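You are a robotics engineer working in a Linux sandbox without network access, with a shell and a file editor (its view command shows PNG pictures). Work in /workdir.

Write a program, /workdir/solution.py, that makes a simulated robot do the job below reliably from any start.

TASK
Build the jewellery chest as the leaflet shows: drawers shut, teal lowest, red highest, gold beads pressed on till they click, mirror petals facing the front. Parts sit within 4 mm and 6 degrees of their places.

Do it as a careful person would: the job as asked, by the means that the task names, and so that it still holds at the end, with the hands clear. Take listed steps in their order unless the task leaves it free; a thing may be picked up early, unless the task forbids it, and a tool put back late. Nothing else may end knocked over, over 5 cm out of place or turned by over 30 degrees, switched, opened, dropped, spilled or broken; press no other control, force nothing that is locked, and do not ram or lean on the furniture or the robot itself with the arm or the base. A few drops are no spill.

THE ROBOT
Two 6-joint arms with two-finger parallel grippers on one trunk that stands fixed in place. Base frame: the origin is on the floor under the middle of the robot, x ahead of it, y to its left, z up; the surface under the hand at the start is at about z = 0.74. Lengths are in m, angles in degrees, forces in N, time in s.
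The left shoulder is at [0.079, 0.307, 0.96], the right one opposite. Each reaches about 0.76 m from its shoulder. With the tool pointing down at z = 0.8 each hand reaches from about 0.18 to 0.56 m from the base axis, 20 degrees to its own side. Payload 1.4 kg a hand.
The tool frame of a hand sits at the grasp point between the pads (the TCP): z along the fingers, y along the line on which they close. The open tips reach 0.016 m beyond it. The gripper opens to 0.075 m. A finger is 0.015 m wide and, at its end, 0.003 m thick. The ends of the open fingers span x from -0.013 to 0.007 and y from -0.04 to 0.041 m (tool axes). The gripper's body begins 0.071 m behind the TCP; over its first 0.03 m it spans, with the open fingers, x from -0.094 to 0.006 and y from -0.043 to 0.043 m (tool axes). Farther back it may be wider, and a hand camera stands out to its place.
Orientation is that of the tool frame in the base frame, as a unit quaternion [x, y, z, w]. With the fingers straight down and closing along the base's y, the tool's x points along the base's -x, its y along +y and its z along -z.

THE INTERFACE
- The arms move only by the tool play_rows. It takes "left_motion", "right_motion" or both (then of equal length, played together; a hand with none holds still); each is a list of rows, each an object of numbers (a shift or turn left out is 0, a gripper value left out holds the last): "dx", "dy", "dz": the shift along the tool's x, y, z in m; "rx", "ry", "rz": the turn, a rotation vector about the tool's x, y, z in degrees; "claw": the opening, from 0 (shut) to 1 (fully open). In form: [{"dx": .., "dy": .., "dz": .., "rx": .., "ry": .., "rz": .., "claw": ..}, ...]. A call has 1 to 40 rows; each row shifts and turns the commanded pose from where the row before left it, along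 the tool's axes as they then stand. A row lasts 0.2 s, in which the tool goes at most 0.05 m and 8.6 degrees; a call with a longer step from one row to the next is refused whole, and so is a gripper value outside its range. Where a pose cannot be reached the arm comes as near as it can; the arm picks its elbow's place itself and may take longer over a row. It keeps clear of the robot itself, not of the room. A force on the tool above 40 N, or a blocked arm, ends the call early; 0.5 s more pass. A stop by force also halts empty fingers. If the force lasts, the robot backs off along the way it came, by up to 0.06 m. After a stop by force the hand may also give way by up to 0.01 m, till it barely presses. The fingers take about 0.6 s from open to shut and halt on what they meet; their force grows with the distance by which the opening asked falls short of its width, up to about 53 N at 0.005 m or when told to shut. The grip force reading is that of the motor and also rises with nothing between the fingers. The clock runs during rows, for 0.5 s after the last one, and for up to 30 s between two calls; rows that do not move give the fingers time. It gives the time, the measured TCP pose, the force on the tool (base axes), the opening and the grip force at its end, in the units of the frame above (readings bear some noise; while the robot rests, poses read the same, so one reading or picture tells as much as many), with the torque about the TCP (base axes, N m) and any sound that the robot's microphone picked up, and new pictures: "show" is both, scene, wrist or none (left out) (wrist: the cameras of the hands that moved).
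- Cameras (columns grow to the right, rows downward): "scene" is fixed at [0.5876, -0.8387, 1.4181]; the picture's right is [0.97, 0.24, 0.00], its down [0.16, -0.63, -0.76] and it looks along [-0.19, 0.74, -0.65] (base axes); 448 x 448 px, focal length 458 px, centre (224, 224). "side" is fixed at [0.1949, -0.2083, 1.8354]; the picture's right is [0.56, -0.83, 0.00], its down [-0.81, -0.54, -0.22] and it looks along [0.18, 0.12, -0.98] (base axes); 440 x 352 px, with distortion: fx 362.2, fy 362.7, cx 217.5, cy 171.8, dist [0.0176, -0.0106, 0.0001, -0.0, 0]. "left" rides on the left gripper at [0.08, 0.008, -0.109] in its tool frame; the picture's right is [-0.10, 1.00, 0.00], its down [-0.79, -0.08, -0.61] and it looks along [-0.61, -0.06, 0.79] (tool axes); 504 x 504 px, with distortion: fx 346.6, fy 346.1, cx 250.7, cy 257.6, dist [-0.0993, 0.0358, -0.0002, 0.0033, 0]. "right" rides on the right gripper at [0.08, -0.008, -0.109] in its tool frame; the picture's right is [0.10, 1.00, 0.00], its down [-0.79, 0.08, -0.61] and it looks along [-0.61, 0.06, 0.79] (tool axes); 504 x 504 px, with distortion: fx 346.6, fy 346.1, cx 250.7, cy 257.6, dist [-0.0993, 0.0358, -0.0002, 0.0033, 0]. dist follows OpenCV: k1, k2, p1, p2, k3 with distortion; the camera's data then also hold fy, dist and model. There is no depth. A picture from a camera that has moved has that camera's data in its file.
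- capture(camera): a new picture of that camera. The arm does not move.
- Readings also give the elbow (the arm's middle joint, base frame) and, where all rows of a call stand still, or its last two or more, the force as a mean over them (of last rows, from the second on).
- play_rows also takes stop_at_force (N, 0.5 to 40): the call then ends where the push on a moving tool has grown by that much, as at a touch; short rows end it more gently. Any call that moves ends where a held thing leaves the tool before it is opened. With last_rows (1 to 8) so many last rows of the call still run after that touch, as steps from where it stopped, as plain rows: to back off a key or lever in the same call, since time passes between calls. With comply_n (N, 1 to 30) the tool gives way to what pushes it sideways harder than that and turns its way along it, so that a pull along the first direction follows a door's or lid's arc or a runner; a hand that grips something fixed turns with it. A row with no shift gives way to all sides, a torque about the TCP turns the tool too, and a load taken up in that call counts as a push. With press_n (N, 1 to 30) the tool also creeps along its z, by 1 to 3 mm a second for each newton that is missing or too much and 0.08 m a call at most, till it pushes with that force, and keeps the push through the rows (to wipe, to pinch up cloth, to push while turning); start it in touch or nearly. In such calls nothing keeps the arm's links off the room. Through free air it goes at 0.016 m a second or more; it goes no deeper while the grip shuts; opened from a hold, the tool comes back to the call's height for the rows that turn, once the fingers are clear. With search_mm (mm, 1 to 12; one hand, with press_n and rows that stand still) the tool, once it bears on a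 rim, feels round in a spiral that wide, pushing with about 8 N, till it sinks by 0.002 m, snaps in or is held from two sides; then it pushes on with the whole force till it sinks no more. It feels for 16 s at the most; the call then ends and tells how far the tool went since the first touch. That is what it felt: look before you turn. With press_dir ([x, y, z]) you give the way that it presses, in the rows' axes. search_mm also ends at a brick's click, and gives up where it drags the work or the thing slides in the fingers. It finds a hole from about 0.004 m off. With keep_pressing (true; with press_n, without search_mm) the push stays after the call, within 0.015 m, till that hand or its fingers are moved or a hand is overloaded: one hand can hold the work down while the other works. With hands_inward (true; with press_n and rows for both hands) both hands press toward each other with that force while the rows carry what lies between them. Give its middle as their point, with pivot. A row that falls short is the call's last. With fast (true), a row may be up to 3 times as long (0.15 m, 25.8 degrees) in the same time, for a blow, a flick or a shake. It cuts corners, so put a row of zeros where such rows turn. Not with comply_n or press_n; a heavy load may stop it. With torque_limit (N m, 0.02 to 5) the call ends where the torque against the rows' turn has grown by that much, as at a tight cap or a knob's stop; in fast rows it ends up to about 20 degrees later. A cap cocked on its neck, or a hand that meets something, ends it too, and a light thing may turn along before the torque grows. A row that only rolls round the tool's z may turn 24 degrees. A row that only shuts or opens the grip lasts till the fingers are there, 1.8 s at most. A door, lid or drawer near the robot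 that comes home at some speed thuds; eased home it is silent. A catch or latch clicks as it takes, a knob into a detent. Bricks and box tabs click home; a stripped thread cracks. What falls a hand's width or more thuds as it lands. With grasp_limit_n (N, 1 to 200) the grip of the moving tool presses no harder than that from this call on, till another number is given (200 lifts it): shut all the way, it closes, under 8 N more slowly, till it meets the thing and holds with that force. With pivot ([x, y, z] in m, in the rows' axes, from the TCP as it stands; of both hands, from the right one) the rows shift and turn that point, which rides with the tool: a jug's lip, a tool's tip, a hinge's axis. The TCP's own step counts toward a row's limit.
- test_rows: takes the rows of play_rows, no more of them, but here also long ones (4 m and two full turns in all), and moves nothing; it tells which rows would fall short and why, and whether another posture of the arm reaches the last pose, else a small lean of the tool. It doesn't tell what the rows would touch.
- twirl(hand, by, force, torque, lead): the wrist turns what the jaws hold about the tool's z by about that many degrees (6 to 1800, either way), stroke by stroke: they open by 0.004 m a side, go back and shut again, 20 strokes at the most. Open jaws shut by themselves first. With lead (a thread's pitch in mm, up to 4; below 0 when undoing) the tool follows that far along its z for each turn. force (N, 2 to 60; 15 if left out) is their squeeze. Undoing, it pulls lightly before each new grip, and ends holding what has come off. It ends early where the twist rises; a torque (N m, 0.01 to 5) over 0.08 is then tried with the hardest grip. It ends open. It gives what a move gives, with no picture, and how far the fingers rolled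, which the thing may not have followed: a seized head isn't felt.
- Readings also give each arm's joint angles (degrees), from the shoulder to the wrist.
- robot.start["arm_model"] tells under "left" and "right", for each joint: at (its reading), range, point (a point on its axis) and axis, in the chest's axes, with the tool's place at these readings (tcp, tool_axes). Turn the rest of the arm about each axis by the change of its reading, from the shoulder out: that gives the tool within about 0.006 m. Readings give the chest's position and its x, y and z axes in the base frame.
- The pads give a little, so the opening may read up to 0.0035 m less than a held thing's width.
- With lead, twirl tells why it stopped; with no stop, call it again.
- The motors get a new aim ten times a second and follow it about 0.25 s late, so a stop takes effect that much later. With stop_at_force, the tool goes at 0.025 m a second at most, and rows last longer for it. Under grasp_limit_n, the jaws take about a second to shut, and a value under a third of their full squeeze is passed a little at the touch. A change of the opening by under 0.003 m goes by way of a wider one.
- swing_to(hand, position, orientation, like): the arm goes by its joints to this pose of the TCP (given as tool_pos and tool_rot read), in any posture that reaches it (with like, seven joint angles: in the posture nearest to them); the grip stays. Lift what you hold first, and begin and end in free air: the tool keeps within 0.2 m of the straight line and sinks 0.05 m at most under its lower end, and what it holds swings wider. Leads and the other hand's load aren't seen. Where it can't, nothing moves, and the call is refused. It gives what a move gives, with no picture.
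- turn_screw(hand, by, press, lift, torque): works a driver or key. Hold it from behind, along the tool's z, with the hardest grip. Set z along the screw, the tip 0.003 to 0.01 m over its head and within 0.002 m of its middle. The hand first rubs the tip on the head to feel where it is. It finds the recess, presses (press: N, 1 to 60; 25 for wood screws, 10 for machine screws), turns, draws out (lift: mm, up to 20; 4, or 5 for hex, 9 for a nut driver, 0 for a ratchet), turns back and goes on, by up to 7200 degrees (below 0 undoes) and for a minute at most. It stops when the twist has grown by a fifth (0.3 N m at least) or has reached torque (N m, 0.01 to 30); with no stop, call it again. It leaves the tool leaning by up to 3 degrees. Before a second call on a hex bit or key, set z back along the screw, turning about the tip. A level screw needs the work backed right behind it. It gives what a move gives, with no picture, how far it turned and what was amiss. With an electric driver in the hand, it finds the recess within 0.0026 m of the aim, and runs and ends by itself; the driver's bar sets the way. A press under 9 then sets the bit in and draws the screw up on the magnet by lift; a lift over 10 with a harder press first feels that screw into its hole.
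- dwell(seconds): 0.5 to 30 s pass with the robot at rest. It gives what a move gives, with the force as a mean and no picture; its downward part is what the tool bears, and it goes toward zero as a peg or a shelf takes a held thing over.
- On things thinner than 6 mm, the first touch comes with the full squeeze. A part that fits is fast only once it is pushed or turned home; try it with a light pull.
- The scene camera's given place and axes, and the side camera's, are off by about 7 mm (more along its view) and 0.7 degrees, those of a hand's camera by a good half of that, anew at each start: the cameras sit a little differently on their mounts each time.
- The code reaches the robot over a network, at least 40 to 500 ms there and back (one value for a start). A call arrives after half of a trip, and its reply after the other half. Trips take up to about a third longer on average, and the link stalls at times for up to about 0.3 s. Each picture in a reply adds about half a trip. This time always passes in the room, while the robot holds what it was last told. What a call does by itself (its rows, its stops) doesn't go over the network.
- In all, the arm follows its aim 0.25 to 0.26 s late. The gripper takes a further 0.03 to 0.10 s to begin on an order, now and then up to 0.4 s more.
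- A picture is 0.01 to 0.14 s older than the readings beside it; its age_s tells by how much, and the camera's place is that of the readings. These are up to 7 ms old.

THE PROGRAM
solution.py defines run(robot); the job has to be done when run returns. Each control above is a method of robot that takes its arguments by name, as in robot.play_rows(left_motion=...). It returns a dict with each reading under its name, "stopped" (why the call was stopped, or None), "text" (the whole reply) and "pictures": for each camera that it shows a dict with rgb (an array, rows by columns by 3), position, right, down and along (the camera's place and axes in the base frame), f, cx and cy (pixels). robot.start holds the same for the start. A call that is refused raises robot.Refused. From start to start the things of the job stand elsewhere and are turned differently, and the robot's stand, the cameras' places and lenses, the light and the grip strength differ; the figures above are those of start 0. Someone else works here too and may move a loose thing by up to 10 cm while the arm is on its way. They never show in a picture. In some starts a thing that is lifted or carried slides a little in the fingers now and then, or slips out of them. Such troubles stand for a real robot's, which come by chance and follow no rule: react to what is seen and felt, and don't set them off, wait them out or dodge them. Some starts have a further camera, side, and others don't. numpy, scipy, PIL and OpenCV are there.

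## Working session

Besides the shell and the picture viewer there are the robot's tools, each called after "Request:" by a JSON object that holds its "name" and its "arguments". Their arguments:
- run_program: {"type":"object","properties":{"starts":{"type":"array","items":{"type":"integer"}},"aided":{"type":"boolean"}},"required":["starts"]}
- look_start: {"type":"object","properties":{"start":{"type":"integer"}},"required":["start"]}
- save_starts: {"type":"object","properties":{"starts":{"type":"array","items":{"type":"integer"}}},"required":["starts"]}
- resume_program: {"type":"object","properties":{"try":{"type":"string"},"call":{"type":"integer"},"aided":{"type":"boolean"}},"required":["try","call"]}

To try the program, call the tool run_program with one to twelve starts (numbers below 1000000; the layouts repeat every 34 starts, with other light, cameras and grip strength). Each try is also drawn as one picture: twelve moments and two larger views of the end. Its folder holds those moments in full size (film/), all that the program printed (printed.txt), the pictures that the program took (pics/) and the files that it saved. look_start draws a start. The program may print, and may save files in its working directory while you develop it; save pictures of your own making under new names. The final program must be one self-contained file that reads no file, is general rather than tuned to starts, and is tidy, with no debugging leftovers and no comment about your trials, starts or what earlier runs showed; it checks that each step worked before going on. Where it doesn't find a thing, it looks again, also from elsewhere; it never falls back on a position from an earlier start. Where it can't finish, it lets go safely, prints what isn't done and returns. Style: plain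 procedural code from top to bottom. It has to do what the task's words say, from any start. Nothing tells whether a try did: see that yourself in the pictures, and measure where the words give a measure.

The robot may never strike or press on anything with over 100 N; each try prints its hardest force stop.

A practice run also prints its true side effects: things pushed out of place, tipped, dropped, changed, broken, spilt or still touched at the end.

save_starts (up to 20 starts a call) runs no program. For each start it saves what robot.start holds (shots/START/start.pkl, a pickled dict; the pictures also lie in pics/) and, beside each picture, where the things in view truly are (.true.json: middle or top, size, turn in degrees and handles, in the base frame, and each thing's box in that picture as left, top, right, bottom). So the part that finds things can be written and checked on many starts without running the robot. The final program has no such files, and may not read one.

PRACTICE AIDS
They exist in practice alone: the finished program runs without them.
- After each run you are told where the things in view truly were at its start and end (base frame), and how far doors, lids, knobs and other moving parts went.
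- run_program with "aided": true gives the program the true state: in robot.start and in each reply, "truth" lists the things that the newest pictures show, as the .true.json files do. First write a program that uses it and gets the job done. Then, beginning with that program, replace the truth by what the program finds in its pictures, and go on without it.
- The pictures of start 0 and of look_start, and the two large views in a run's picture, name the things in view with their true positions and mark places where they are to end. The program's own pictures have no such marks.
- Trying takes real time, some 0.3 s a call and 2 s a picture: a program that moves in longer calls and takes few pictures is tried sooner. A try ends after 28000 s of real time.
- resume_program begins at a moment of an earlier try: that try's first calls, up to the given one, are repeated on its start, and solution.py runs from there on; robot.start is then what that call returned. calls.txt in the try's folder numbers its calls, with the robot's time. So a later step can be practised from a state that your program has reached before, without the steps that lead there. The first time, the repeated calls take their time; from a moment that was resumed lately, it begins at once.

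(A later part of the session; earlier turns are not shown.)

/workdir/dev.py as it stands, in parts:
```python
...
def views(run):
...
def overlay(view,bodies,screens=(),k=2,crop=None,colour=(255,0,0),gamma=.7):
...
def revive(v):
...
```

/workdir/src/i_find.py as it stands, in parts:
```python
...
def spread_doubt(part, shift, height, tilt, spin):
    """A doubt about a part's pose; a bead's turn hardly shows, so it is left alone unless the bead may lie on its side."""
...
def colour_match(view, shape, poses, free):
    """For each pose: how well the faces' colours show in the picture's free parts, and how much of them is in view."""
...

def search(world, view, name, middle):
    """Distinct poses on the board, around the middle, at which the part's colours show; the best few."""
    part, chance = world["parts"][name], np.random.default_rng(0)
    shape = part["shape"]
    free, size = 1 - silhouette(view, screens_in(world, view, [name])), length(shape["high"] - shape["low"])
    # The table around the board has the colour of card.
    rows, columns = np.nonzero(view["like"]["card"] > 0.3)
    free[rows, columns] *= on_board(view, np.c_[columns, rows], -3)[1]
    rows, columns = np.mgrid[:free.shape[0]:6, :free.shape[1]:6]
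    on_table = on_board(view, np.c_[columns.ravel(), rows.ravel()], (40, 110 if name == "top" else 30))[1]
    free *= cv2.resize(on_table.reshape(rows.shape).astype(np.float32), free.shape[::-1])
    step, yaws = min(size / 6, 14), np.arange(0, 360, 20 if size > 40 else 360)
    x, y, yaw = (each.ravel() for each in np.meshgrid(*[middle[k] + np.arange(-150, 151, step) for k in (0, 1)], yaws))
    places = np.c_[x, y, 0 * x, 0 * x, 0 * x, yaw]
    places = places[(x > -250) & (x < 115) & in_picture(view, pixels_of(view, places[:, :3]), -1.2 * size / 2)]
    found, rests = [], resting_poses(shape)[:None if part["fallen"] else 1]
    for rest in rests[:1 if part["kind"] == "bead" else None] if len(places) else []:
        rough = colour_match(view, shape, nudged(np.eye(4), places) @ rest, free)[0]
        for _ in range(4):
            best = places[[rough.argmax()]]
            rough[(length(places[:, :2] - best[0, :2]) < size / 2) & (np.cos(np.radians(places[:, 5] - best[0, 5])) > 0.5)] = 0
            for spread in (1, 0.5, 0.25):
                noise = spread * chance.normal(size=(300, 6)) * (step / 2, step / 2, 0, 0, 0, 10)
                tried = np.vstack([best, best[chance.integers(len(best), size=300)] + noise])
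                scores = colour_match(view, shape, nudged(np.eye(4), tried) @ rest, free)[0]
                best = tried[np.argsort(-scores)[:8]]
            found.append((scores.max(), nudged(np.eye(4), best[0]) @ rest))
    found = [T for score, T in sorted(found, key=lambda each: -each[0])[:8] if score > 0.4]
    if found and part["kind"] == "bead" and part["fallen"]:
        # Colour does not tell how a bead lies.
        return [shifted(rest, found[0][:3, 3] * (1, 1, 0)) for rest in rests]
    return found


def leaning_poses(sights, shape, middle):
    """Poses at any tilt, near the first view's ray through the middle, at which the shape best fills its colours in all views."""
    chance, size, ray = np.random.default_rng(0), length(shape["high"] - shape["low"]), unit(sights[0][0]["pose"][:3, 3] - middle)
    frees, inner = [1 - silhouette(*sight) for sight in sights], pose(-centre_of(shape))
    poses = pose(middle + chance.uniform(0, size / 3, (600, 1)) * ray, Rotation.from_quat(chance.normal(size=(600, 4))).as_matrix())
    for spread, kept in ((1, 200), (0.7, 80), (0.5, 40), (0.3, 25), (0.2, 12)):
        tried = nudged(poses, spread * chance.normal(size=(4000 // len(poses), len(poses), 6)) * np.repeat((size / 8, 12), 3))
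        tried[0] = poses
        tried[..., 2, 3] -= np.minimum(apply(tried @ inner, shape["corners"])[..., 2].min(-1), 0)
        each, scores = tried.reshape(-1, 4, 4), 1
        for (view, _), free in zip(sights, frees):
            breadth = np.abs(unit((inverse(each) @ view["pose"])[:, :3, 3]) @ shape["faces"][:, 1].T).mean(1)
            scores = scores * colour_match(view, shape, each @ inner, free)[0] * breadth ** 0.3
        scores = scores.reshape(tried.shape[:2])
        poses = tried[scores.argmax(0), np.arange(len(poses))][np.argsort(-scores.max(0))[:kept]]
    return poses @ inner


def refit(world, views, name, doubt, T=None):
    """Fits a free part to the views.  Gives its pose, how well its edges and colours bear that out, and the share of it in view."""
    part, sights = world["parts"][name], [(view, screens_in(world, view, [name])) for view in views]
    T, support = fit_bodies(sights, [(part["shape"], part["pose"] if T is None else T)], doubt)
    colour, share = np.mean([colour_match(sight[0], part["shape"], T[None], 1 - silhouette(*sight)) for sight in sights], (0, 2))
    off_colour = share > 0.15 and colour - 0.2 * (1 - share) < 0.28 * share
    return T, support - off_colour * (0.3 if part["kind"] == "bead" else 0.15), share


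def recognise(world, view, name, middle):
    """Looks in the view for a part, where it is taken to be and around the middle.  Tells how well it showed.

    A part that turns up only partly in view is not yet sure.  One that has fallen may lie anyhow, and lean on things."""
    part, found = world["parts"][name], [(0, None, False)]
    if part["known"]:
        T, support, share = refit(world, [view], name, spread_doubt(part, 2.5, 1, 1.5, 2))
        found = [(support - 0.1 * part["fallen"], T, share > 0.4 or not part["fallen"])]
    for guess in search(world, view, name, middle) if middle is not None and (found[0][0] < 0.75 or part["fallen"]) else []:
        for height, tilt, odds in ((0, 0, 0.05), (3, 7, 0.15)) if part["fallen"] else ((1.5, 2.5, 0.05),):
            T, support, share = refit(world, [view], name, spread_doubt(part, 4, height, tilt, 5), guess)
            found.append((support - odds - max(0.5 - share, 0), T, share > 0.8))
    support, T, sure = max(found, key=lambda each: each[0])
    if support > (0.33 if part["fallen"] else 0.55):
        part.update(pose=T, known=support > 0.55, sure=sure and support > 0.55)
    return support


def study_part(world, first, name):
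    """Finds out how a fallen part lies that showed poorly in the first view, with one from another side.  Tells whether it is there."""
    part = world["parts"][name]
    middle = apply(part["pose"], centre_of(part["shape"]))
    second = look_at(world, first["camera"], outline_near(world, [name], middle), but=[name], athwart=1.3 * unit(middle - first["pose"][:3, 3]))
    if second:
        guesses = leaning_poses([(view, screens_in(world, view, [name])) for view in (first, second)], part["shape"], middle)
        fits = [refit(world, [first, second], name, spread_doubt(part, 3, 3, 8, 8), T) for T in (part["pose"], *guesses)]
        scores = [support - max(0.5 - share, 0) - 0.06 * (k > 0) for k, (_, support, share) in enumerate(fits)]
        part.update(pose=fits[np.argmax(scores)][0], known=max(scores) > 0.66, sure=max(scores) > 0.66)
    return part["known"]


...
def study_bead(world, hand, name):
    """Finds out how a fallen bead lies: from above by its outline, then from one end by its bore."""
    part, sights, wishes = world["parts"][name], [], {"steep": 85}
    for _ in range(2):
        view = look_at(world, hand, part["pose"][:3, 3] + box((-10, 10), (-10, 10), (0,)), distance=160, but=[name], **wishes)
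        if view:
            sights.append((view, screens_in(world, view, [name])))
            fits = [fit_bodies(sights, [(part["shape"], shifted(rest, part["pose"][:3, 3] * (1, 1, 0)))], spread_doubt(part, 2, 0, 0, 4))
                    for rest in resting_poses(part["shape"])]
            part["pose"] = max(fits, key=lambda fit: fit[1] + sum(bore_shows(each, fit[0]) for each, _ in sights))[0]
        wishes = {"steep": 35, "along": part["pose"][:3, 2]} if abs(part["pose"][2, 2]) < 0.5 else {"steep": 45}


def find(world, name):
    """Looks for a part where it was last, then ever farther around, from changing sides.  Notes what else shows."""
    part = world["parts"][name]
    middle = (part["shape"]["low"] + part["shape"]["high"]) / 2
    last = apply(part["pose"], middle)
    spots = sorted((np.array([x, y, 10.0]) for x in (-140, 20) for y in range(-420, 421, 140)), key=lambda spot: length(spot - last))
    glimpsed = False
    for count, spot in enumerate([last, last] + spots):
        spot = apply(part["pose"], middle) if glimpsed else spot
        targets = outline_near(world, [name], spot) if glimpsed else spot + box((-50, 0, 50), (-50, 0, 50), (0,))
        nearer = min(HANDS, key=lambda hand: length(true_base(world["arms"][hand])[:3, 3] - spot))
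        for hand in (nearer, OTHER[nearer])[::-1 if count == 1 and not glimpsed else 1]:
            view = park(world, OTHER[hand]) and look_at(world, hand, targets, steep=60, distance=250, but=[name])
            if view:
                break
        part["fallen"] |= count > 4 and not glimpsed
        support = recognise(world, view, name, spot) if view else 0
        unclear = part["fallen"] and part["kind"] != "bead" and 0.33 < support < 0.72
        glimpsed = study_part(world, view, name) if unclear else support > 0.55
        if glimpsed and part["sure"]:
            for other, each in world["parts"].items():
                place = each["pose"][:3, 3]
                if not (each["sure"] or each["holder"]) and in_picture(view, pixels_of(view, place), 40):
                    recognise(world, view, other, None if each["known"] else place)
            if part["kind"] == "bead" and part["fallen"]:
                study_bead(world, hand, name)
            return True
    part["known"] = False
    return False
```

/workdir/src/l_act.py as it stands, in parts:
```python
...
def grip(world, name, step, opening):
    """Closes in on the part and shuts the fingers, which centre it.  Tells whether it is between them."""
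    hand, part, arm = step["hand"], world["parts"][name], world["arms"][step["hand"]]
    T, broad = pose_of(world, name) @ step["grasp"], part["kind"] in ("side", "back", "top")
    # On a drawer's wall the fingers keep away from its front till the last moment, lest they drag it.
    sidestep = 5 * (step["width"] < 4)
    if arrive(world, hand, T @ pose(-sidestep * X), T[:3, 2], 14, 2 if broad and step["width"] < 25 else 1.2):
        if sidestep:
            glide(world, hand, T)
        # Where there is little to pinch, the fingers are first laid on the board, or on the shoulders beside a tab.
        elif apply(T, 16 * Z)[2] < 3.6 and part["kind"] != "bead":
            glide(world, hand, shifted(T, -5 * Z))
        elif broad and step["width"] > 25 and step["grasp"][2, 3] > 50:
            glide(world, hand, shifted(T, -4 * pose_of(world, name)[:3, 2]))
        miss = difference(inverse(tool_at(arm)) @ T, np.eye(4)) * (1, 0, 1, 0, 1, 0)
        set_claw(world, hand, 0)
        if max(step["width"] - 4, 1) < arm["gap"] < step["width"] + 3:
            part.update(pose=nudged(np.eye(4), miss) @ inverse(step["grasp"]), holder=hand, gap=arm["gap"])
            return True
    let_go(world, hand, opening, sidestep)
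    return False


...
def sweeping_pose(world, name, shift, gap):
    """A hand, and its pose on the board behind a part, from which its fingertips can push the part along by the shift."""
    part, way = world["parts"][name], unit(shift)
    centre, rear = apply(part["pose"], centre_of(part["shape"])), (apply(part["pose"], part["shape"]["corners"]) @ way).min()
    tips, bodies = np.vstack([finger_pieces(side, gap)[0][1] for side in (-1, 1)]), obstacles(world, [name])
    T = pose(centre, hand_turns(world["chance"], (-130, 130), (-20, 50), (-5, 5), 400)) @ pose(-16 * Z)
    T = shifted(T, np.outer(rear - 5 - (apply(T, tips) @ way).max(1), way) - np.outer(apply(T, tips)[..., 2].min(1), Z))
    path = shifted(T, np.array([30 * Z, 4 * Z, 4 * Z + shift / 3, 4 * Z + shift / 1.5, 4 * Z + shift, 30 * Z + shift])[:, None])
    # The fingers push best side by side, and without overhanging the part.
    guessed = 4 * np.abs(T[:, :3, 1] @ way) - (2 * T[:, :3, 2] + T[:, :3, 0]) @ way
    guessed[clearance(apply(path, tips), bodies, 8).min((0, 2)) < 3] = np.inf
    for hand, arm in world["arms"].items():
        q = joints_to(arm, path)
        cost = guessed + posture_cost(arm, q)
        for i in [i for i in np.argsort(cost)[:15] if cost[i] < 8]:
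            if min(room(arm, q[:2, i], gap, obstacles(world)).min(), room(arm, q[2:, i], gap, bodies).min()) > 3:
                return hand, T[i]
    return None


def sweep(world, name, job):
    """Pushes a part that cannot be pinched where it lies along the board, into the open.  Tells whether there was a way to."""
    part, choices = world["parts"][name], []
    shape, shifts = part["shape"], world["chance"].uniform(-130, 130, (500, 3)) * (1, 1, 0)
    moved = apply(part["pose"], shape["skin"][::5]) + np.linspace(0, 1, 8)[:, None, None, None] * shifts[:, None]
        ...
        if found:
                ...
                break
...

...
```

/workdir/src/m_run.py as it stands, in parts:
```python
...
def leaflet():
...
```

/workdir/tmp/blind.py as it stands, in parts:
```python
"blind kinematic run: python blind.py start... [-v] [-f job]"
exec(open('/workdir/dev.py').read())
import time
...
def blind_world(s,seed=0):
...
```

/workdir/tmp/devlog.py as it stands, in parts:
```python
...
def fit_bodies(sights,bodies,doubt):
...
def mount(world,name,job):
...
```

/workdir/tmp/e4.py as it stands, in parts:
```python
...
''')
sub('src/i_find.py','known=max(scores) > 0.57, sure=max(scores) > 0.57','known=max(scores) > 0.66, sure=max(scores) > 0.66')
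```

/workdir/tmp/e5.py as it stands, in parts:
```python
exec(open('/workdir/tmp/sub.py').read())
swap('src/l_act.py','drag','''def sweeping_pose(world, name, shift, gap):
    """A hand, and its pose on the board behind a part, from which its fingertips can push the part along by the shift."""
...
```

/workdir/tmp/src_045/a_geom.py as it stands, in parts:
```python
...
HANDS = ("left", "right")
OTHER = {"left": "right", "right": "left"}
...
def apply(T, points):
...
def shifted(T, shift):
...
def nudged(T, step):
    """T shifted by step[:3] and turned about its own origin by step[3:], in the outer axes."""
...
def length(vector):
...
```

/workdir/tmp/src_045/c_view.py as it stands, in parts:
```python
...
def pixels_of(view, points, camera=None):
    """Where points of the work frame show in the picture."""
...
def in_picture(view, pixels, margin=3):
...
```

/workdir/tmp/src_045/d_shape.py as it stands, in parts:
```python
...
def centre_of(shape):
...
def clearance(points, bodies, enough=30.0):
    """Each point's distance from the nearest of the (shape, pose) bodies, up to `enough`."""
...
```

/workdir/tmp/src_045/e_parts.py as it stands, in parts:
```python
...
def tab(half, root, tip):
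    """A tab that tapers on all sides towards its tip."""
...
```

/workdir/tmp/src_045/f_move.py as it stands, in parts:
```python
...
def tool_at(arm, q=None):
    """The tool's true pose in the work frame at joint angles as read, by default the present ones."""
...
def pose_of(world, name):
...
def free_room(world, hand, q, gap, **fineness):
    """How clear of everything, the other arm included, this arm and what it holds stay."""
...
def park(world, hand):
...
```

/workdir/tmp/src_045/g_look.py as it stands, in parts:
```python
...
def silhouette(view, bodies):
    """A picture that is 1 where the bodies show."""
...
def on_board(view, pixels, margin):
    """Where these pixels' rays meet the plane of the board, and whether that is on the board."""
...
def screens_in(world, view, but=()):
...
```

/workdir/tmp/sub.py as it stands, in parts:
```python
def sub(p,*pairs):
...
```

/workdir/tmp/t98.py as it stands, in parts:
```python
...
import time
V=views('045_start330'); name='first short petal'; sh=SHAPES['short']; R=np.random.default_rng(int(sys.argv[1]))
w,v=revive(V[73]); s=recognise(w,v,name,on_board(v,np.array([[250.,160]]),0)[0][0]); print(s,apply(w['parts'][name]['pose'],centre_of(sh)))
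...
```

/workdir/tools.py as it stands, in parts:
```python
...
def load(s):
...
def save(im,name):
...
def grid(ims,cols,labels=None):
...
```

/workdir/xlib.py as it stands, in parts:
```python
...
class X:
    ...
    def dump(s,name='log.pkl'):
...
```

```bash
cd /workdir; grep -vE "fit [0-9]" runs/047_start341/log.txt | grep -A75 "===== tall" | grep -v "look#" | cut -c1-190 | head -50;  grep -A22 "===== first bead" runs/047_start341/log.txt | cut -c1-190 | head -12; grep -h "glide MISS" runs/047_start3[45][07]/log.txt | cut -c1-130
```

```text
62 ===== tall petal
62 plan tall petal 1.8s [('right', 0, -2, 28, 0.0, 0.3, -1.0, 42)] 
62 > pick tall petal
 75 stroke r [0 -0.8 -2.5 -0.3 0 -0.3] 
 75 > grip tall petal 64.57
  77 stroke r [-1.5 -0.8 -1.9 0 0 0] 
  80 stroke r [0.7 -0.1 0.3 0 0.1 -0.2] 
  81 claw right 0.00 -> 41.10
85 > let_go right 40
 87 claw right 40.00 -> 41.60
90 > find tall petal
 109 !! None ['heard: thud']
 109 > study_part tall petal
 171 > study_part tall petal
179 > sweep tall petal
 192 stroke r [-1.1 1 -0.9 0.3 0.2 -0.1] 
 196 !! stopped in row 12 (right hand): the force on the tool passed its limit at 40 N (the readings are from after the stop); the commanded pose is now the measured one ['stops so far: 1, t
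 196 glide MISS r [1.2 -123.3 -1.2 1 0.1 -0.6] [5.9 78.2 2.3 -1 -1.4 1.2] F [-0.9, 0.2, 0.9]
198 > find tall petal
 205 > study_part tall petal
215 ===== first side panel
215 plan first side panel 1.2s [('right', 0, 0, 95, 0.5, 0.0, -0.9, 5)] 
215 > pick first side panel
 230 stroke r [0.5 -0.2 0.8 0.2 -0.2 0.3] 
 230 > grip first side panel 27.00
  232 stroke r [2.4 1.9 3.3 0.3 -0.5 0.2] 
  234 stroke r [0.9 0.1 0 0 0 -0.1] 
  236 claw right 0.00 -> 4.10
240 > let_go right 40
 243 claw right 40.00 -> 40.60
245 > find first side panel
 248 > study_part first side panel
 274 > study_part first side panel
 310 > study_part first side panel
 331 > study_part first side panel
400 < find False cpu 63.2
400 ===== first bead
400 > sweep first bead
 409 stroke r [-5.1 3.4 -1.5 0.5 0.9 -0.1] 
 411 stroke r [1.1 0.1 -0.6 0 -0.2 0.1] 
 414 !! stopped in row 8 (right hand): the force on the tool passed its limit at 40 N (the readings are from after the stop); the commanded pose is now the measured one ['stops so far: 2, th
400 ===== first bead
400 > sweep first bead
 409 stroke r [-5.1 3.4 -1.5 0.5 0.9 -0.1] 
 411 stroke r [1.1 0.1 -0.6 0 -0.2 0.1] 
 414 !! stopped in row 8 (right hand): the force on the tool passed its limit at 40 N (the readings are from after the stop); the commanded pose is now the measured one ['stops so far: 2, th
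 414 glide MISS r [47 1 -0.1 1.3 1.3 0.1] [-21.9 -6.1 0.8 -1.7 -2.5 -0.1] F [-0.7, -1.1, 0.7]
416 > find first bead
 422 look#45 r  [-1.1 -0.9 0.1 0.1 -0.1 -0.1]
 422 fit 45 bead [-2.9 -1.5 -0.2 0 0 0.3] 0.55
 422 fit 45 bead [0 -1.3 0 0 0 -4.1] 0.79
 422 fit 45 bead [0.8 -1.8 -1.6 0 0 -1.5] 0.81
 422 fit 45 bead [-1.3 -0.1 0 0 0 5.1] 0.71
 123 glide MISS r [-85.4 -77.3 -2 -0.6 0.8 0.1] [8.1 6.6 5.5 1.7 -2.2 -0.1] F [1.5, 0.8, 0.3]
 232 glide MISS l [15.1 62.7 -1.8 -0.5 0.3 0.7] [-1.1 -11.8 2.3 -1.9 -0.2 -0.9] F [0.1, -2.3, 2.2]
 302 glide MISS r [-59.7 -6.8 -1.8 0 0.1 -0.2] [16.3 -4 1.9 -0.7 -2.8 0.7] F [3.1, -0.1, 2.9]
 175 glide MISS l [-31.5 -0.5 32.2 0 0 0] [-4.6 3.8 -4 0.6 0.8 0.4] F [1.0, 0.1, 0.1]
 224 glide MISS l [14.2 16.8 -1.8 -0.8 0.2 -0.2] [-1 -11.4 2.1 -1.3 -0.2 -0.5] F [0.8, -3.5, 3.2]
 313 glide MISS r [-63.1 -22.2 -1.1 0 -0.1 -0.1] [16.7 2.3 1.8 0.6 -3.6 0.6] F [3.1, 0.6, 2.4]
 153 glide MISS r [-81.4 -88.2 -2.2 -0.7 0.8 0.1] [7.7 7.3 7.6 2.1 -1.7 0.1] F [0.6, 0.8, -0.5]
 230 glide MISS l [10.3 31.1 -0.5 -0.3 0.3 -0.4] [-0.1 -9.6 0.8 -1.3 -0.1 -0.8] F [-0.7, -1.4, 1.6]
 271 glide MISS r [-68.6 -7.1 -2.2 0.1 -0.1 -0.3] [21.3 1.2 2.1 0.5 -5.1 -0.1] F [2.5, 0.0, 1.3]
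```

```bash
cd /workdir && cp -r src tmp/src_047 && cat > tmp/e6.py <<'EOF'
exec(open('/workdir/tmp/sub.py').read())
sub('src/l_act.py',
'''    centre, rear = apply(part["pose"], centre_of(part["shape"])), (apply(part["pose"], part["shape"]["corners"]) @ way).min()
''','''    centre, corners = apply(part["pose"], centre_of(part["shape"])), apply(part["pose"], part["shape"]["corners"])
''',
'''np.outer(rear - 5 - (apply(T, tips) @ way).max(1), way) - np.outer(apply(T, tips)[..., 2].min(1), Z))
''','''np.outer((corners @ way).min() - 5 - (apply(T, tips) @ way).max(1), way))
    T = shifted(T, np.outer(floor_under(part, part["pose"]) - apply(T, tips)[..., 2].min(1), Z))
''',
'''    # The fingers push best side by side, and without overhanging the part.
    guessed = 4 * np.abs(T[:, :3, 1] @ way) - (2 * T[:, :3, 2] + T[:, :3, 0]) @ way
    guessed[clearance(apply(path, tips), bodies, 8).min((0, 2)) < 3] = np.inf
''','''    # The fingers push best side by side with their straight side first; pointing ahead, they would dig in.
    guessed = 4 * np.abs(T[:, :3, 1] @ way) + 2 * np.abs(T[:, :3, 2] @ way + 0.15) - T[:, :3, 0] @ way
    guessed[(clearance(apply(path, tips), bodies, 8).min((0, 2)) < 3) | (T[:, :3, 2] @ way > 0.05)] = np.inf
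''',
'its pose on the board behind a part','its pose behind a part',
'where it lies along the board, into the open.','where it lies into the open.',
'''laid on the board, or on the shoulders beside a tab.
        elif apply(T, 16 * Z)[2] < 3.6 and part["kind"] != "bead":''','''laid on the floor, or on the shoulders beside a tab.
        elif step["width"] > 20 and not part["holder"] and apply(T, 16 * Z)[2] < floor_under(part, part["pose"]) + 3.6:''',
'laid on the floor, or','laid on what the part lies on, or')
s=open('src/i_find.py').read()
a=s.index('def search('); b=s.index('    step, yaws =')
s=s[:a]+'''def floor_under(part, T):
    """The height of what a part at this pose lies on: the board, unless it has fallen onto the chest."""
    lowest = apply(T, part["shape"]["corners"])[:, 2].min()
    return lowest if part["fallen"] and lowest > 15 else 0


def free_pixels(view, screens, floor):
    """A picture that is 0 where bodies show, except those that a part at this height may lie on."""
    return 1 - silhouette(view, [(shape, T) for shape, T in screens if not floor or apply(T, shape["corners"])[:, 2].max() > floor + 14])


def search(world, view, name, middle, floor):
    """Distinct poses on the board, or at this height on the chest, around the middle, at which the part's colours show; the best few."""
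    part, chance = world["parts"][name], np.random.default_rng(0)
    shape = part["shape"]
    free, size = free_pixels(view, screens_in(world, view, [name]), floor), length(shape["high"] - shape["low"])
    # The table around the board has the colour of card.
    raised = dict(view, pose=shifted(view["pose"], -floor * Z))
    rows, columns = np.nonzero(view["like"]["card"] > 0.3)
    free[rows, columns] *= on_board(raised, np.c_[columns, rows], -3)[1]
    rows, columns = np.mgrid[:free.shape[0]:6, :free.shape[1]:6]
    on_table = on_board(raised, np.c_[columns.ravel(), rows.ravel()], (40, 110 if name == "top" else 30))[1]
    free *= cv2.resize(on_table.reshape(rows.shape).astype(np.float32), free.shape[::-1])
'''+s[b:]
open('src/i_find.py','w').write(s)
sub('src/i_find.py',
'''    step, yaws = min(size / 6, 14), np.arange(0, 360, 20 if size > 40 else 360)
''','''    step, reach, yaws = min(size / 6, 14), 55 if floor else 150, np.arange(0, 360, 20 if size > 40 else 360)
''','np.arange(-150, 151, step)','np.arange(-reach, reach + 1, step)',
'np.c_[x, y, 0 * x, 0 * x, 0 * x, yaw]','np.c_[x, y, 0 * x + floor, 0 * x, 0 * x, yaw]',
'found[0][:3, 3] * (1, 1, 0)) for rest','(*found[0][:2, 3], floor)) for rest',
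'[1 - silhouette(*sight) for sight in sights]','[free_pixels(*sight, floor) for sight in sights]',
'def leaning_poses(sights, shape, middle):','def leaning_poses(sights, shape, middle, floor):',
'''    colour, share = np.mean([colour_match(sight[0], part["shape"], T[None], 1 - silhouette(*sight)) for sight in sights], (0, 2))
''','''    colour, share = np.mean([colour_match(view, part["shape"], T[None], free_pixels(view, screens, floor_under(part, T)))
                             for view, screens in sights], (0, 2))
''',
'''    for guess in search(world, view, name, middle) if middle is not None and (found[0][0] < 0.75 or part["fallen"]) else []:
''','''    guesses = search(world, view, name, middle, 0) if middle is not None and (found[0][0] < 0.75 or part["fallen"]) else []
    if middle is not None and part["fallen"]:
        guesses += search(world, view, name, (0, 0), max(22, (name != "top") * pose_of(world, "top")[2, 3] + 11))
    for guess in guesses:
''',
'''        guesses = leaning_poses([(view, screens_in(world, view, [name])) for view in (first, second)], part["shape"], middle)
''','''        sights = [(view, screens_in(world, view, [name])) for view in (first, second)]
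        guesses = leaning_poses(sights, part["shape"], middle, floor_under(part, part["pose"]))
''',
'''            fits = [fit_bodies(sights, [(part["shape"], shifted(rest, part["pose"][:3, 3] * (1, 1, 0)))], spread_doubt(part, 2, 0, 0, 4))
''','''            place = *part["pose"][:2, 3], floor_under(part, part["pose"])
            fits = [fit_bodies(sights, [(part["shape"], shifted(rest, place))], spread_doubt(part, 2, 0, 0, 4))
''')
EOF
python tmp/e6.py; cat > tmp/t102.py <<'EOF'
exec(open('/workdir/dev.py').read())
import os,time
ims=[]; K=int(sys.argv[1])
D=['047_start341','046_start340','046_start341','046_start357','046_start350','045_start330','045_start316','045_start329']
for d in D[K::2]:
    V=views(d); n={}
    for k,v in enumerate(V[:-1]):
        C=[name for name,p in v['state']['parts'].items() if p['fallen'] and not p['sure'] and not p['holder']]
        C=[c for c in leaflet() if c in C][-1:] if d[:3]!='047' else [c for c in C if 'side' in c]
        for name in C:
            if not in_picture(v,pixels_of(v,np.array([0,0,22.])),60) or pixels_of(v,np.array([0,0,22.]))[1]>260 or n.get(name,0)>=3: continue
            n[name]=n.get(name,0)+1; w,v1=revive(v); part=w['parts'][name]; part['known']=False
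            s=recognise(w,v1,name,on_board(v1,np.array([[250.,160]]),0)[0][0]); c=apply(part['pose'],centre_of(part['shape']))
            print(d[-3:],k,name,'%.2f'%s,c.round() if s>.33 else '',flush=True)
            if s>.33:
                cc=pixels_of(v1,c).astype(int).clip(100,400); im=overlay(v1,[(part['shape'],part['pose'])],[],1,(cc[0]-100,cc[1]-100,cc[0]+100,cc[1]+100)).copy(); cv2.putText(im,'%s %d %.2f'%(d[-3:],k,s),(3,14),0,.5,(255,255,0)); ims.append(im)
pickle.dump(ims,open('tmp/ims%d.pkl'%K,'wb'))
EOF
(OMP_NUM_THREADS=1 python tmp/t102.py 0 > tmp/o0.txt 2>&1 &) ; OMP_NUM_THREADS=1 python tmp/t102.py 1 > tmp/o1.txt 2>&1; while pgrep -f t102.py >/dev/null; do sleep 2; done; cat tmp/o0.txt tmp/o1.txt | cut -c1-150; python - <<'EOF'
exec(open('/workdir/dev.py').read())
save(grid(sum([pickle.load(open('tmp/ims%d.pkl'%k,'rb')) for k in (0,1)],[]),8),'b1.png')
EOF
```

```text
341 25 first side panel 0.80 [-49.  31.  31.]
341 27 first side panel 0.69 [-49.  31.  31.]
341 28 first side panel 0.69 [-49.  31.  31.]
341 23 second side panel 0.33 [ -9. -24.  31.]
341 27 second side panel 0.26 
341 43 first short petal 0.87 [-15. -36.  25.]
341 44 first short petal 0.91 [-13. -36.  25.]
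341 54 second short petal 0.44 [-49. -42.  25.]
341 58 second short petal 0.82 [-14. -37.  25.]
341 62 second short petal 0.86 [-15. -40.  25.]
341 74 tall petal 0.77 [-28.   1.  25.]
341 78 tall petal 0.76 [-28.   2.  25.]
341 82 tall petal 0.41 [-37.  -8.  25.]
350 31 back panel 0.51 [-4.  9. 25.]
350 36 back panel 0.28 
350 48 first short petal 0.36 [-240.  -68.    3.]
350 52 first short petal 0.43 [-59. -44.  25.]
350 53 first short petal 0.41 [42. 62. 25.]
350 77 tall petal 0.77 [-32.   5.  25.]
350 78 tall petal 0.79 [-32.   5.  25.]
350 79 tall petal 0.82 [-32.   5.  25.]
340 12 first side panel 0.44 [-32.  -4.  31.]
340 13 first side panel 0.38 [ 67. 161.   3.]
340 14 first side panel 0.24 
340 32 first short petal 0.57 [ 82. -27.   3.]
340 33 first short petal 0.81 [19. -6. 25.]
340 34 first short petal 0.43 [29. -2. 25.]
357 20 second side panel 0.44 [-27. -20.  31.]
357 23 second side panel 0.32 
357 25 second side panel 0.37 [ -1. -16.  33.]
357 44 first short petal 0.95 [ -2. -37.  25.]
357 45 first short petal 0.40 [-33.  63.  25.]
357 47 first short petal 0.37 [-53.  52.  25.]
357 61 second short petal 0.76 [ -3. -36.  25.]
357 62 second short petal 0.48 [-4. 63. -1.]
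357 66 tall petal 0.55 [-62.  66.  28.]
357 70 tall petal 0.72 [ 10. -32.  25.]
357 73 tall petal 0.90 [-18.  13.  25.]
330 36 teal drawer 0.83 [-116.    8.   12.]
330 79 first short petal 0.64 [-58.  28. 144.]
330 81 first short petal 0.40 [-73. -35. 144.]
330 84 first short petal 0.51 [ 17.  65. 147.]
```

View /workdir/tmp/b1.png

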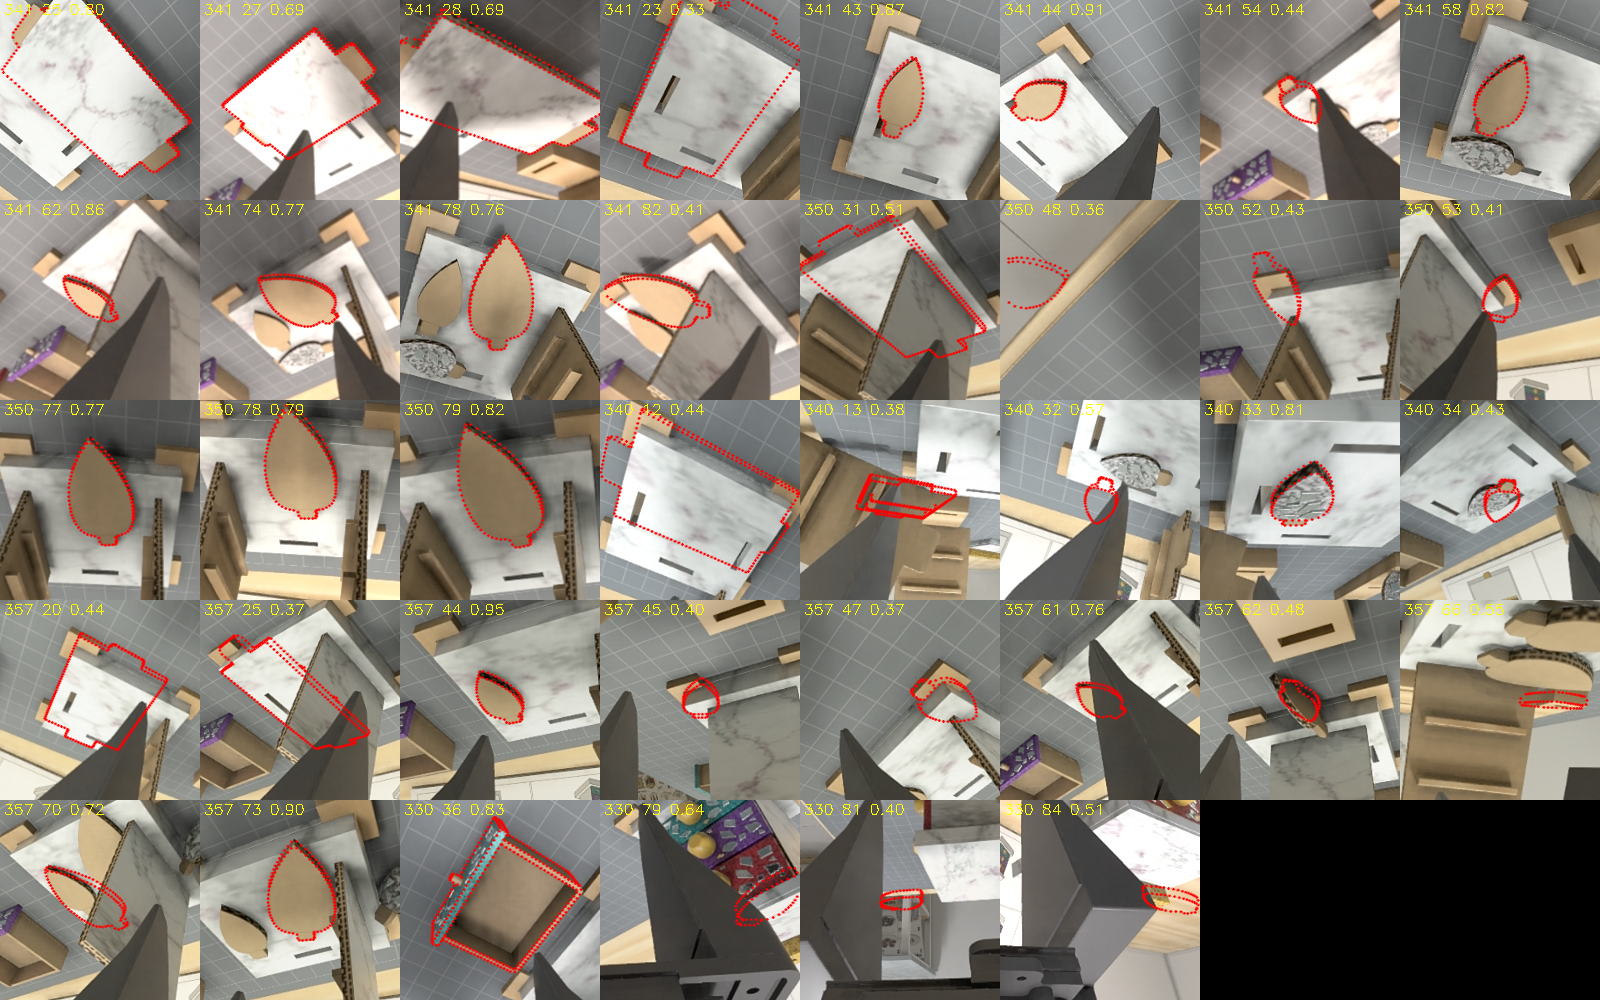

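```bash
cd /workdir && cat > tmp/e7.py <<'EOF'
exec(open('/workdir/tmp/sub.py').read())
sub('src/i_find.py',
'''            found.append((scores.max(), nudged(np.eye(4), best[0]) @ rest))
''','''            if not floor or np.abs(best[0, :2]).max() < reach:
                found.append((scores.max(), nudged(np.eye(4), best[0]) @ rest))
''',
'max(22, (name != "top") * pose_of(world, "top")[2, 3] + 11))','chest_height(world, name))',
'def floor_under(','''def chest_height(world, name):
    """The height at which a part would lie if it fell onto the chest, as far as that is built."""
    return max(22, (name != "top") * pose_of(world, "top")[2, 3] + 11)


def floor_under(''',
'''    spots = sorted((np.array([x, y, 10.0]) for x in (-140, 20) for y in range(-420, 421, 140)), key=lambda spot: length(spot - last))
    glimpsed = False
''','''    spots = [(x, y, 10) for x in (-140, 20) for y in range(-420, 421, 140)] + [(0, 0, chest_height(world, name))] * part["fallen"]
    spots, glimpsed = sorted(np.array(spots, float), key=lambda spot: length((spot - last)[:2])), False
''')
EOF
python tmp/e7.py; (OMP_NUM_THREADS=1 timeout 70 python tmp/t101.py 0 > tmp/o0.txt 2>&1 &) ; OMP_NUM_THREADS=1 timeout 40 python tmp/t102.py 1 2>&1 | tr '\n' '|' | cut -c1-900; OMP_NUM_THREADS=1 python tmp/blind.py 4 2>&1 | tail -4 | cut -c1-200; cat tmp/o0.txt | cut -c1-200; python mk.py; python tmp/lint.py | grep undefined
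```

```text
340 12 first side panel 0.44 [-32.  -4.  31.]|340 13 first side panel 0.38 [ 67. 161.   3.]|340 14 first side panel 0.24 |340 32 first short petal 0.57 [ 82. -27.   3.]|340 33 first short petal 0.81 [19. -6. 25.]|340 34 first short petal 0.43 [29. -2. 25.]|357 20 second side panel 0.44 [-27. -20.  31.]|357 23 second side panel 0.32 |
4 [ 553. -150.  748.] [-493.  150.  212.] robot 824s looks 86 cpu {'travel': 30, 'viewpoint': 15, 'plan': 16, 'steady': 2}
   top                ok l[18 3 30] r[-19 45 6] l[-37 0 6] 1s | look_aslant FAILED
   teal drawer        NOT DONE r[-21 0 23] 1s | travel FAILED | pick FAILED
0 tall petal (-140   84 c 7) 2 ( -66  160 c 3) NONE -> True [ 17. 120.] 4 7s (-100   85 c 7) NONE -> True [ -65. -104.] 2 4s
7 tall petal ( -10   96 c 6) NONE -> True [80. -3.] None 14s ( -59  261 c10) 2 ( -66  266 c 8) 2
10 tall petal (-163  267 c 5) 2 (-128   82 c 4) 2 (-105   86 c 3) 2
undefined RESUME in run
```

```bash
cd /workdir && sed -n 40,80p tmp/blind.py | cut -c1-200; sed -n 60,173p src/f_move.py; sed -n 205,279p src/f_move.py
```

```text
        if n=='plan' and r and a[0].get('real'): NOTES.append(' '.join('%s%s'%(s['hand'][0],s['grasp'][:3,3].round().astype(int).tolist()) for s in r).replace(', ',' ')+' %.0fs'%(time.process_time()-t
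        return r
    globals()[n]=g
for n in ('travel','viewpoint','look_aslant','plan','press','pick','hand_over','put','seat','arrive','steady','sweep','set_down'): wrap(n)
def blind_world(s,seed=0):
    class R: start=load(s)
    w=new_world(R); org=origin(s); rng=np.random.default_rng(s+seed); w['reply']={'text':''}; w['real']=True
    for a in w['arms'].values(): a['board']=pose(org); a['stray']=False; a['error'][OFFSET]=rng.normal(size=6)*ERROR_SPREAD[OFFSET]
    beads=[n for n in STREWN if 'bead' in n]; tb=[]
    for t in truth(s):
        c=np.array(t['centre'])*1000-org
        if 'chest top' in t['name']: w['parts']['top']['pose']=part_pose(c*(1,1,0),t['yaw']+90)
        if 'bead' in t['name']: tb.append(c)
    for n,c in zip(beads,sorted(tb,key=lambda c:-c[1])): w['parts'][n]['pose']=part_pose((c[0],c[1],7.5))
    for p in w['parts'].values(): p['known']=p['sure']=True
    return w,org
TRIES=1; cache={}
if __name__=='__main__':
  for s in [int(a) for a in args if a.isdigit()]:
    w,org=blind_world(s); w.update(cache); CPU.clear(); ROWS[0]=LOOKS[0]=0; out=[]; on=FROM is None
    for h in HANDS: park(w,h)
    for name,JOB in leaflet().items():
        on=on or name.startswith(FROM); NOTES.clear()
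        ok=mount(w,name,JOB) if on else True
        if VERB and on or not ok or any('FAILED' in n for n in NOTES): out.append('   %-18s %s %s'%(name,'ok' if ok else 'NOT DONE',' | '.join(NOTES)))
        w['parts'][name].update(pose=JOB['goal'],holder=None)
        if not ok:
            for h in HANDS: a=w['arms'][h]; a['q']=a['aim']=np.array([20 if h=='left' else -20,-15,0,75,0,0.])
    print(s,org.round(),between_arms(w).round(),'robot %.0fs looks %d cpu'%(ROWS[0]*.2,LOOKS[0]),{k:int(CPU[k]) for k in ('travel','viewpoint','plan','steady')}); print('\n'.join(out),flush=True)
    pickle.dump(PATH,open(f'/workdir/tmp/path{s}.pkl','wb')); PATH.clear()
    cache={k:v for k,v in w.items() if 'grasps' in k}

def between_arms(world):
    return np.mean([true_base(arm)[:3, 3] for arm in world["arms"].values()], 0)


def obstacles(world, but=()):
    return [(TABLE, np.eye(4)), (TRUNK, pose(between_arms(world)))] + part_bodies(world, but)


def hand_bodies(T, gap):
    return [(PALM, T)] + [(FINGERS[side], T @ pose(Y * side * gap / 2)) for side in (-1, 1)] + [(MOUNT, T)]


def arm_bodies(arm, q=None, gap=None, as_read=False):
    q = arm["q"] if q is None else q
    tool, links = forward(arm["foot"], q) if as_read else forward(arm["local"] @ true_base(arm), q + bend_of(arm, q))
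    return hand_bodies(tool, arm["gap"] if gap is None else gap) + [(FOREARM, links[..., 2, :, :]), (WRIST, links[..., 3, :, :])]


def skin_of(bodies, stride=1):
    return np.concatenate([apply(T, shape["skin"][::stride]) for shape, T in bodies], -2)


def guarded(arm, q, enough, stride):
    """How far these postures are from where the robot's own guard, going by the readings, keeps the hand off its trunk."""
    tool, trunk = forward(arm["foot"], q)[0], [(TRUNK, pose(arm["foot"][:3, 3] * (1, 0, 1)))]
    return np.min([clearance(apply(tool, shape["skin"][::2 * stride]), trunk, enough + margin).min(-1) - margin
                   for shape, margin in ((PALM, 18), (MOUNT, 8))], 0)


def room(arm, q, gap, bodies, load=(), enough=30, stride=1):
    """How clear of the bodies the arm and its load stay, for each of these postures; a stride makes it a quick guess."""
    own = arm_bodies(arm, q, gap)
    tool, corners = own[0][1], np.vstack([apply(T, shape["corners"]) for shape, T in bodies])[::stride]
    spare = [clearance(skin_of(own + [(shape, tool @ T) for shape, T in load], stride), bodies, enough).min(-1),
             clearance(apply(inverse(tool), corners), hand_bodies(np.eye(4), gap) + list(load), enough).min(-1)]
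    return np.min(spare + [guarded(arm, q, enough, stride) for shape, _ in bodies if shape is TRUNK], 0)


def leeway(arm, q, other, other_q, enough=30, stride=1):
    """How far these postures are from where the robot's own guard, going by the readings, parts the arms."""
    own, others = arm_bodies(arm, q, as_read=True), arm_bodies(other, other_q, as_read=True)
    return np.minimum(clearance(skin_of(own, stride), others[4:], enough + 15).min(-1),
                      clearance(skin_of(own[4:], stride), others[:3], enough + 15).min(-1)) - 15


def free_room(world, hand, q, gap, **fineness):
    """How clear of everything, the other arm included, this arm and what it holds stay."""
    arm, other, held = world["arms"][hand], world["arms"][OTHER[hand]], held_by(world, hand)
    load = [(world["parts"][name]["shape"], world["parts"][name]["pose"]) for name in held]
    return np.min([room(arm, q, gap, obstacles(world, held) + arm_bodies(other), load, **fineness),
                   leeway(arm, q, other, other["q"], **fineness), reach_of(q) - 100], 0)


# ---------------------------------------------------------------- moving

# By this much each joint's command has to lead before the joint follows.  An arm's "aim" is its
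# command in joint angles, and its "bias" the lead that it needs besides, against its weight.
# Postures from which the robot would not go on are "barred".
FRICTION = np.array([0.2, 0.5, 0.6, 0.6, 0.4, 0.4])


def paced(arm, corners, speed):
    """Joint angles row by row along a path in joint space, easing in and out; speed in mm a row, for all legs or for each."""
    dense = np.vstack([np.linspace(a, b, 12, endpoint=False) for a, b in zip(corners[:-1], corners[1:])] + [corners[-1]])
    poses = forward(arm["foot"], dense)[0]
    steps = difference(poses[1:], poses[:-1])
    spans = np.maximum(length(steps[:, :3]), 5.5 * length(steps[:, 3:])).reshape(-1, 12)
    rows = np.r_[0, np.cumsum(spans / np.reshape(speed, (-1, 1)) + 1e-9)]
    count = int(np.ceil(rows[-1])) + (2 if rows[-1] > 2 else 0)
    shares = np.cumsum(np.minimum(np.minimum(np.arange(count), np.arange(count)[::-1]) + 1, 3))
    return np.stack([np.interp(shares / shares[-1] * rows[-1], rows, column) for column in dense.T], 1)


def play(world, hand, aims, claw=None, **options):
    """Commands these joint angles, one a row.  Tells whether all rows were played."""
    arm = world["arms"][hand]
    for first in range(0, len(aims), 40):
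        chunk = np.array(aims[first:first + 40])
        poses = forward(arm["foot"], np.vstack([arm["aim"], chunk]))[0]
        rows = [dict(zip(("dx", "dy", "dz", "rx", "ry", "rz"), map(float, np.r_[step[:3, 3] / 1000, turn_of(step)])))
                for step in inverse(poses[:-1]) @ poses[1:]]
        if claw is not None:
            rows[0]["claw"] = float(np.clip(claw / 75, 0, 1))
        try:
            reply = note(world, world["robot"].play_rows(**{hand + "_motion": rows}, **options))
        except world["robot"].Refused:
            return False
        if reply["stopped"] or "short by" in reply["text"]:
            arm["aim"], arm["stray"] = arm["q"] + (0 if "measured one" in reply["text"] else arm["bias"]), True
            if "short by" in reply["text"]:
                arm["barred"].append(arm["q"])
            return False
        arm["aim"] = chunk[-1]
    return True


def set_claw(world, hand, gap):
    play(world, hand, [world["arms"][hand]["aim"]] * 3, gap)


def resync(world, hand):
    """Sets the commanded pose anew to where the hand is; for free air only."""
    arm = world["arms"][hand]
    T = forward(arm["foot"], arm["q"])[0]
    try:
        reply = world["robot"].swing_to(hand=hand, position=(T[:3, 3] / 1000).tolist(), like=world["reply"][hand + "_joint angles"],
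                                        orientation=Rotation.from_matrix(T[:3, :3]).as_quat().tolist())
    except world["robot"].Refused:
        return
    arm["aim"], arm["stray"] = arm["q"], False
    note(world, reply)


        arm["bias"] = arm["bias"] + (0.5 if close else gain) * np.clip(joints_to(arm, T) - arm["q"], -2, 2)
        if close:
            break
    return length(miss[:3]) < 2 * within + 1


def creep(world, hand, corners):
    """Moves the tool slowly on, from the first of these poses, at which it has arrived, through the others."""
    arm = world["arms"][hand]
    way = joints_to(arm, corners)
    return play(world, hand, paced(arm, np.vstack([arm["aim"], arm["aim"] + way[1:] - (way[0] + arm["q"]) / 2]), 2))


def within_limits(q):
    return np.clip(q, LIMITS[:, 0] + 5, LIMITS[:, 1] - 5)


def way_out(world, hand, q, gap):
    """Postures that lead from this one, in short steps, away from what is near."""
    arm, way, spare = world["arms"][hand], [q], free_room(world, hand, q[None], gap, enough=70, stride=2)[0]
    while spare < 55 and len(way) < 8:
        shifts = max(20, 0.8 * spare) * unit(world["chance"].normal(size=(30, 3)) + 0.3 * Z)
        tried = within_limits(joints_to(arm, shifted(tool_at(arm, way[-1]), shifts)))
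        found = free_room(world, hand, tried, gap, enough=70, stride=3)
        best = np.argmax(found + 0.15 * shifts[:, 2])
        if found[best] < spare - 3:
            break
        way, spare = way + [tried[best]], found[best]
    return np.array(way)


def detour(world, hand, ends, gap):
    """Corners of a way between two postures that keeps well clear of things."""
    out, back = (way_out(world, hand, q, gap) for q in ends)
    sizes = np.linspace(0, 40, 36)
    swerves = sizes[:, None] * (world["chance"].normal(size=(36, 6)) * (0.3, 0.5, 0.6, 0.6, 0.3, 0.3) + (0, -0.8, 0.2, 0.4, 0, 0))
    middles = within_limits(np.linspace(out[-1], back[-1], 6)[[1, 4], None] + swerves)
    ways = np.vstack([np.linspace(out[-1], middles[0], 6)[1:], np.linspace(*middles, 10)[1:-1], np.linspace(middles[1], back[-1], 6)[:-1]])
    best = np.argmax(free_room(world, hand, ways, gap, enough=55, stride=7).min(0) - sizes / 3)
    return np.vstack([out, middles[:, best], back[::-1]])


def travel(world, hand, goal, claw=None):
    """Takes the arm through free air to these joint angles, the more slowly the nearer it comes to things."""
    arm = world["arms"][hand]
    gap, ends = max(arm["gap"], claw or 0), np.array([arm["q"], goal])
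    for wanted, growth in ((45, 0.3), (30, 0.15), (25, 0.1), (18, 0.05), (12, 0.03), (10, 0.02), (8, 0.01), (8, 0.01)):
        way = np.vstack([ends[0], paced(arm, ends if wanted > 40 else detour(world, hand, ends, gap), 14)])
        spare = free_room(world, hand, way, gap, enough=75, stride=2)
        from_ends = length(tool_at(arm, way)[:, None, :3, 3] - tool_at(arm, ends)[:, :3, 3])
        at_ends = spare[[0, -1]] - np.clip(0.35 * spare[[0, -1]], 1.5, 6)
        if (spare > np.minimum(wanted, (at_ends + growth * from_ends).min(1))).all():
            break
    else:
        return False
    if arm["stray"] and spare[0] > 15:
        resync(world, hand)
    arm["local"] = np.eye(4)
    speed = np.clip(ndimage.minimum_filter1d(spare, 3)[1:] / 1.7 - 2, 6, 42)
    rows = paced(arm, np.vstack([arm["aim"], way[1:] + arm["bias"]]), speed)
    return play(world, hand, np.vstack([rows, rows[-1]]), claw)


def park(world, hand):
    rest = np.array([20 if hand == "left" else -20, -15, 0, 75, 0, 0.0])
    return np.abs(world["arms"][hand]["q"] - rest).max() < 4 or travel(world, hand, rest)


def make_way(world, hand, postures):
    """Parks the other arm unless it is well out of this one's way to the postures."""
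    arm, other = world["arms"][hand], world["arms"][OTHER[hand]]
    way = np.vstack([np.linspace(arm["q"], postures[0], 9), postures])
    load = [(world["parts"][name]["shape"], world["parts"][name]["pose"]) for name in held_by(world, hand)]
    spare = np.minimum(room(arm, way, 75, arm_bodies(other), load, 50, 2), leeway(arm, way, other, other["q"], 50, 2))
    return (spare[:3].min() > spare[0] - 3 and spare[3:].min() > 45) or park(world, OTHER[hand])
```

```bash
cd /workdir && cat > tmp/t103.py <<'EOF'
import sys; S=int(sys.argv[1]); sys.argv=['x']
exec(open('/workdir/tmp/blind.py').read().split("TRIES=1")[0])
TRIES=4; _t=travel
def travel(w,h,goal,*a,**k):
    r=_t(w,h,goal,*a,**k)
    if not r: A=w['arms']; print('  fail',h,A[h]['q'].round(),goal.round(),'other',A[OTHER[h]]['q'].round(),free_room(w,h,np.array([A[h]['q'],goal]),75),tool_at(A[h])[:3,3].round(),tool_at(A[OTHER[h]])[:3,3].round())
    return r
w,org=blind_world(S)
for h in HANDS: park(w,h)
for name,JOB in list(leaflet().items())[:5]:
    NOTES.clear(); print(name,mount(w,name,JOB),[n for n in NOTES if 'FAIL' in n])
EOF
(OMP_NUM_THREADS=1 python tmp/t103.py 4 > tmp/o0.txt 2>&1 &); grep -c "travel FAILED" runs/04[345]*/log.txt | grep -v ":0" | tr '\n' ' '; python - <<'EOF'
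import glob,re
n=m=0
for f in glob.glob('/workdir/runs/04[345]*/log.txt'):
    for b in open(f).read().split('> hand_over')[1:]:
        b=b.split('> grip')[0].split('< hand_over')[0]; n+=1; m+=b.count('look#')==1
print('handovers',n,'with one look',m)
EOF
while pgrep -f t103.py >/dev/null; do sleep 1; done; cat tmp/o0.txt
```

```text
runs/043_start257/log.txt:2 runs/044_start305/log.txt:1 runs/045_start310/log.txt:1 runs/045_start315/log.txt:1 runs/045_start316/log.txt:2 runs/045_start329/log.txt:1 runs/045_start330/log.txt:2 runs/045_start332/log.txt:1 handovers 187 with one look 10
first side panel True []
second side panel True []
back panel True []
top True ['look_aslant FAILED']
  fail left [-61.  64.  -4. -65.  49.  90.] [ 20. -15.   0.  75.   0.   0.] other [ 43.  47. -40.  69. -60.  70.] [27.69 30.  ] [-78.  12. 136.] [-44. 100. 229.]
  fail left [-61.  64.  -4. -65.  49.  90.] [ 20. -15.   0.  75.   0.   0.] other [ 43.  47. -40.  69. -60.  70.] [27.69 30.  ] [-78.  12. 136.] [-44. 100. 229.]
teal drawer True ['travel FAILED', 'pick FAILED', 'travel FAILED']
```

```bash
cd /workdir && python - <<'EOF'
exec(open('/workdir/tmp/sub.py').read())
sub('src/f_move.py','''    return (spare[:3].min() > spare[0] - 3 and spare[3:].min() > 45) or park(world, OTHER[hand])''',
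'''    clear = spare[:3].min() > spare[0] - 3 and spare[3:].min() > 45
    return clear or park(world, OTHER[hand]) or (park(world, hand) and park(world, OTHER[hand]))''',
"well out of this one's way to the postures.","well out of this one's way to the postures; this one first if it hems the other in.")
EOF
(OMP_NUM_THREADS=1 python tmp/t103.py 4 > tmp/o0.txt 2>&1 &); OMP_NUM_THREADS=1 python tmp/blind.py 12 -f "third bead" 2>&1 | cut -c1-200; while pgrep -f t103.py >/dev/null; do sleep 1; done; tail -2 tmp/o0.txt; python mk.py; python tmp/lint.py | grep undefined; rm -rf tmp/src_048; cp -r src tmp/src_048
```

```text
12 [553. 100. 748.] [-493. -100.  212.] robot 309s looks 30 cpu {'travel': 9, 'viewpoint': 6, 'plan': 6, 'steady': 1}

top True ['look_aslant FAILED']
teal drawer True []
undefined RESUME in run
```

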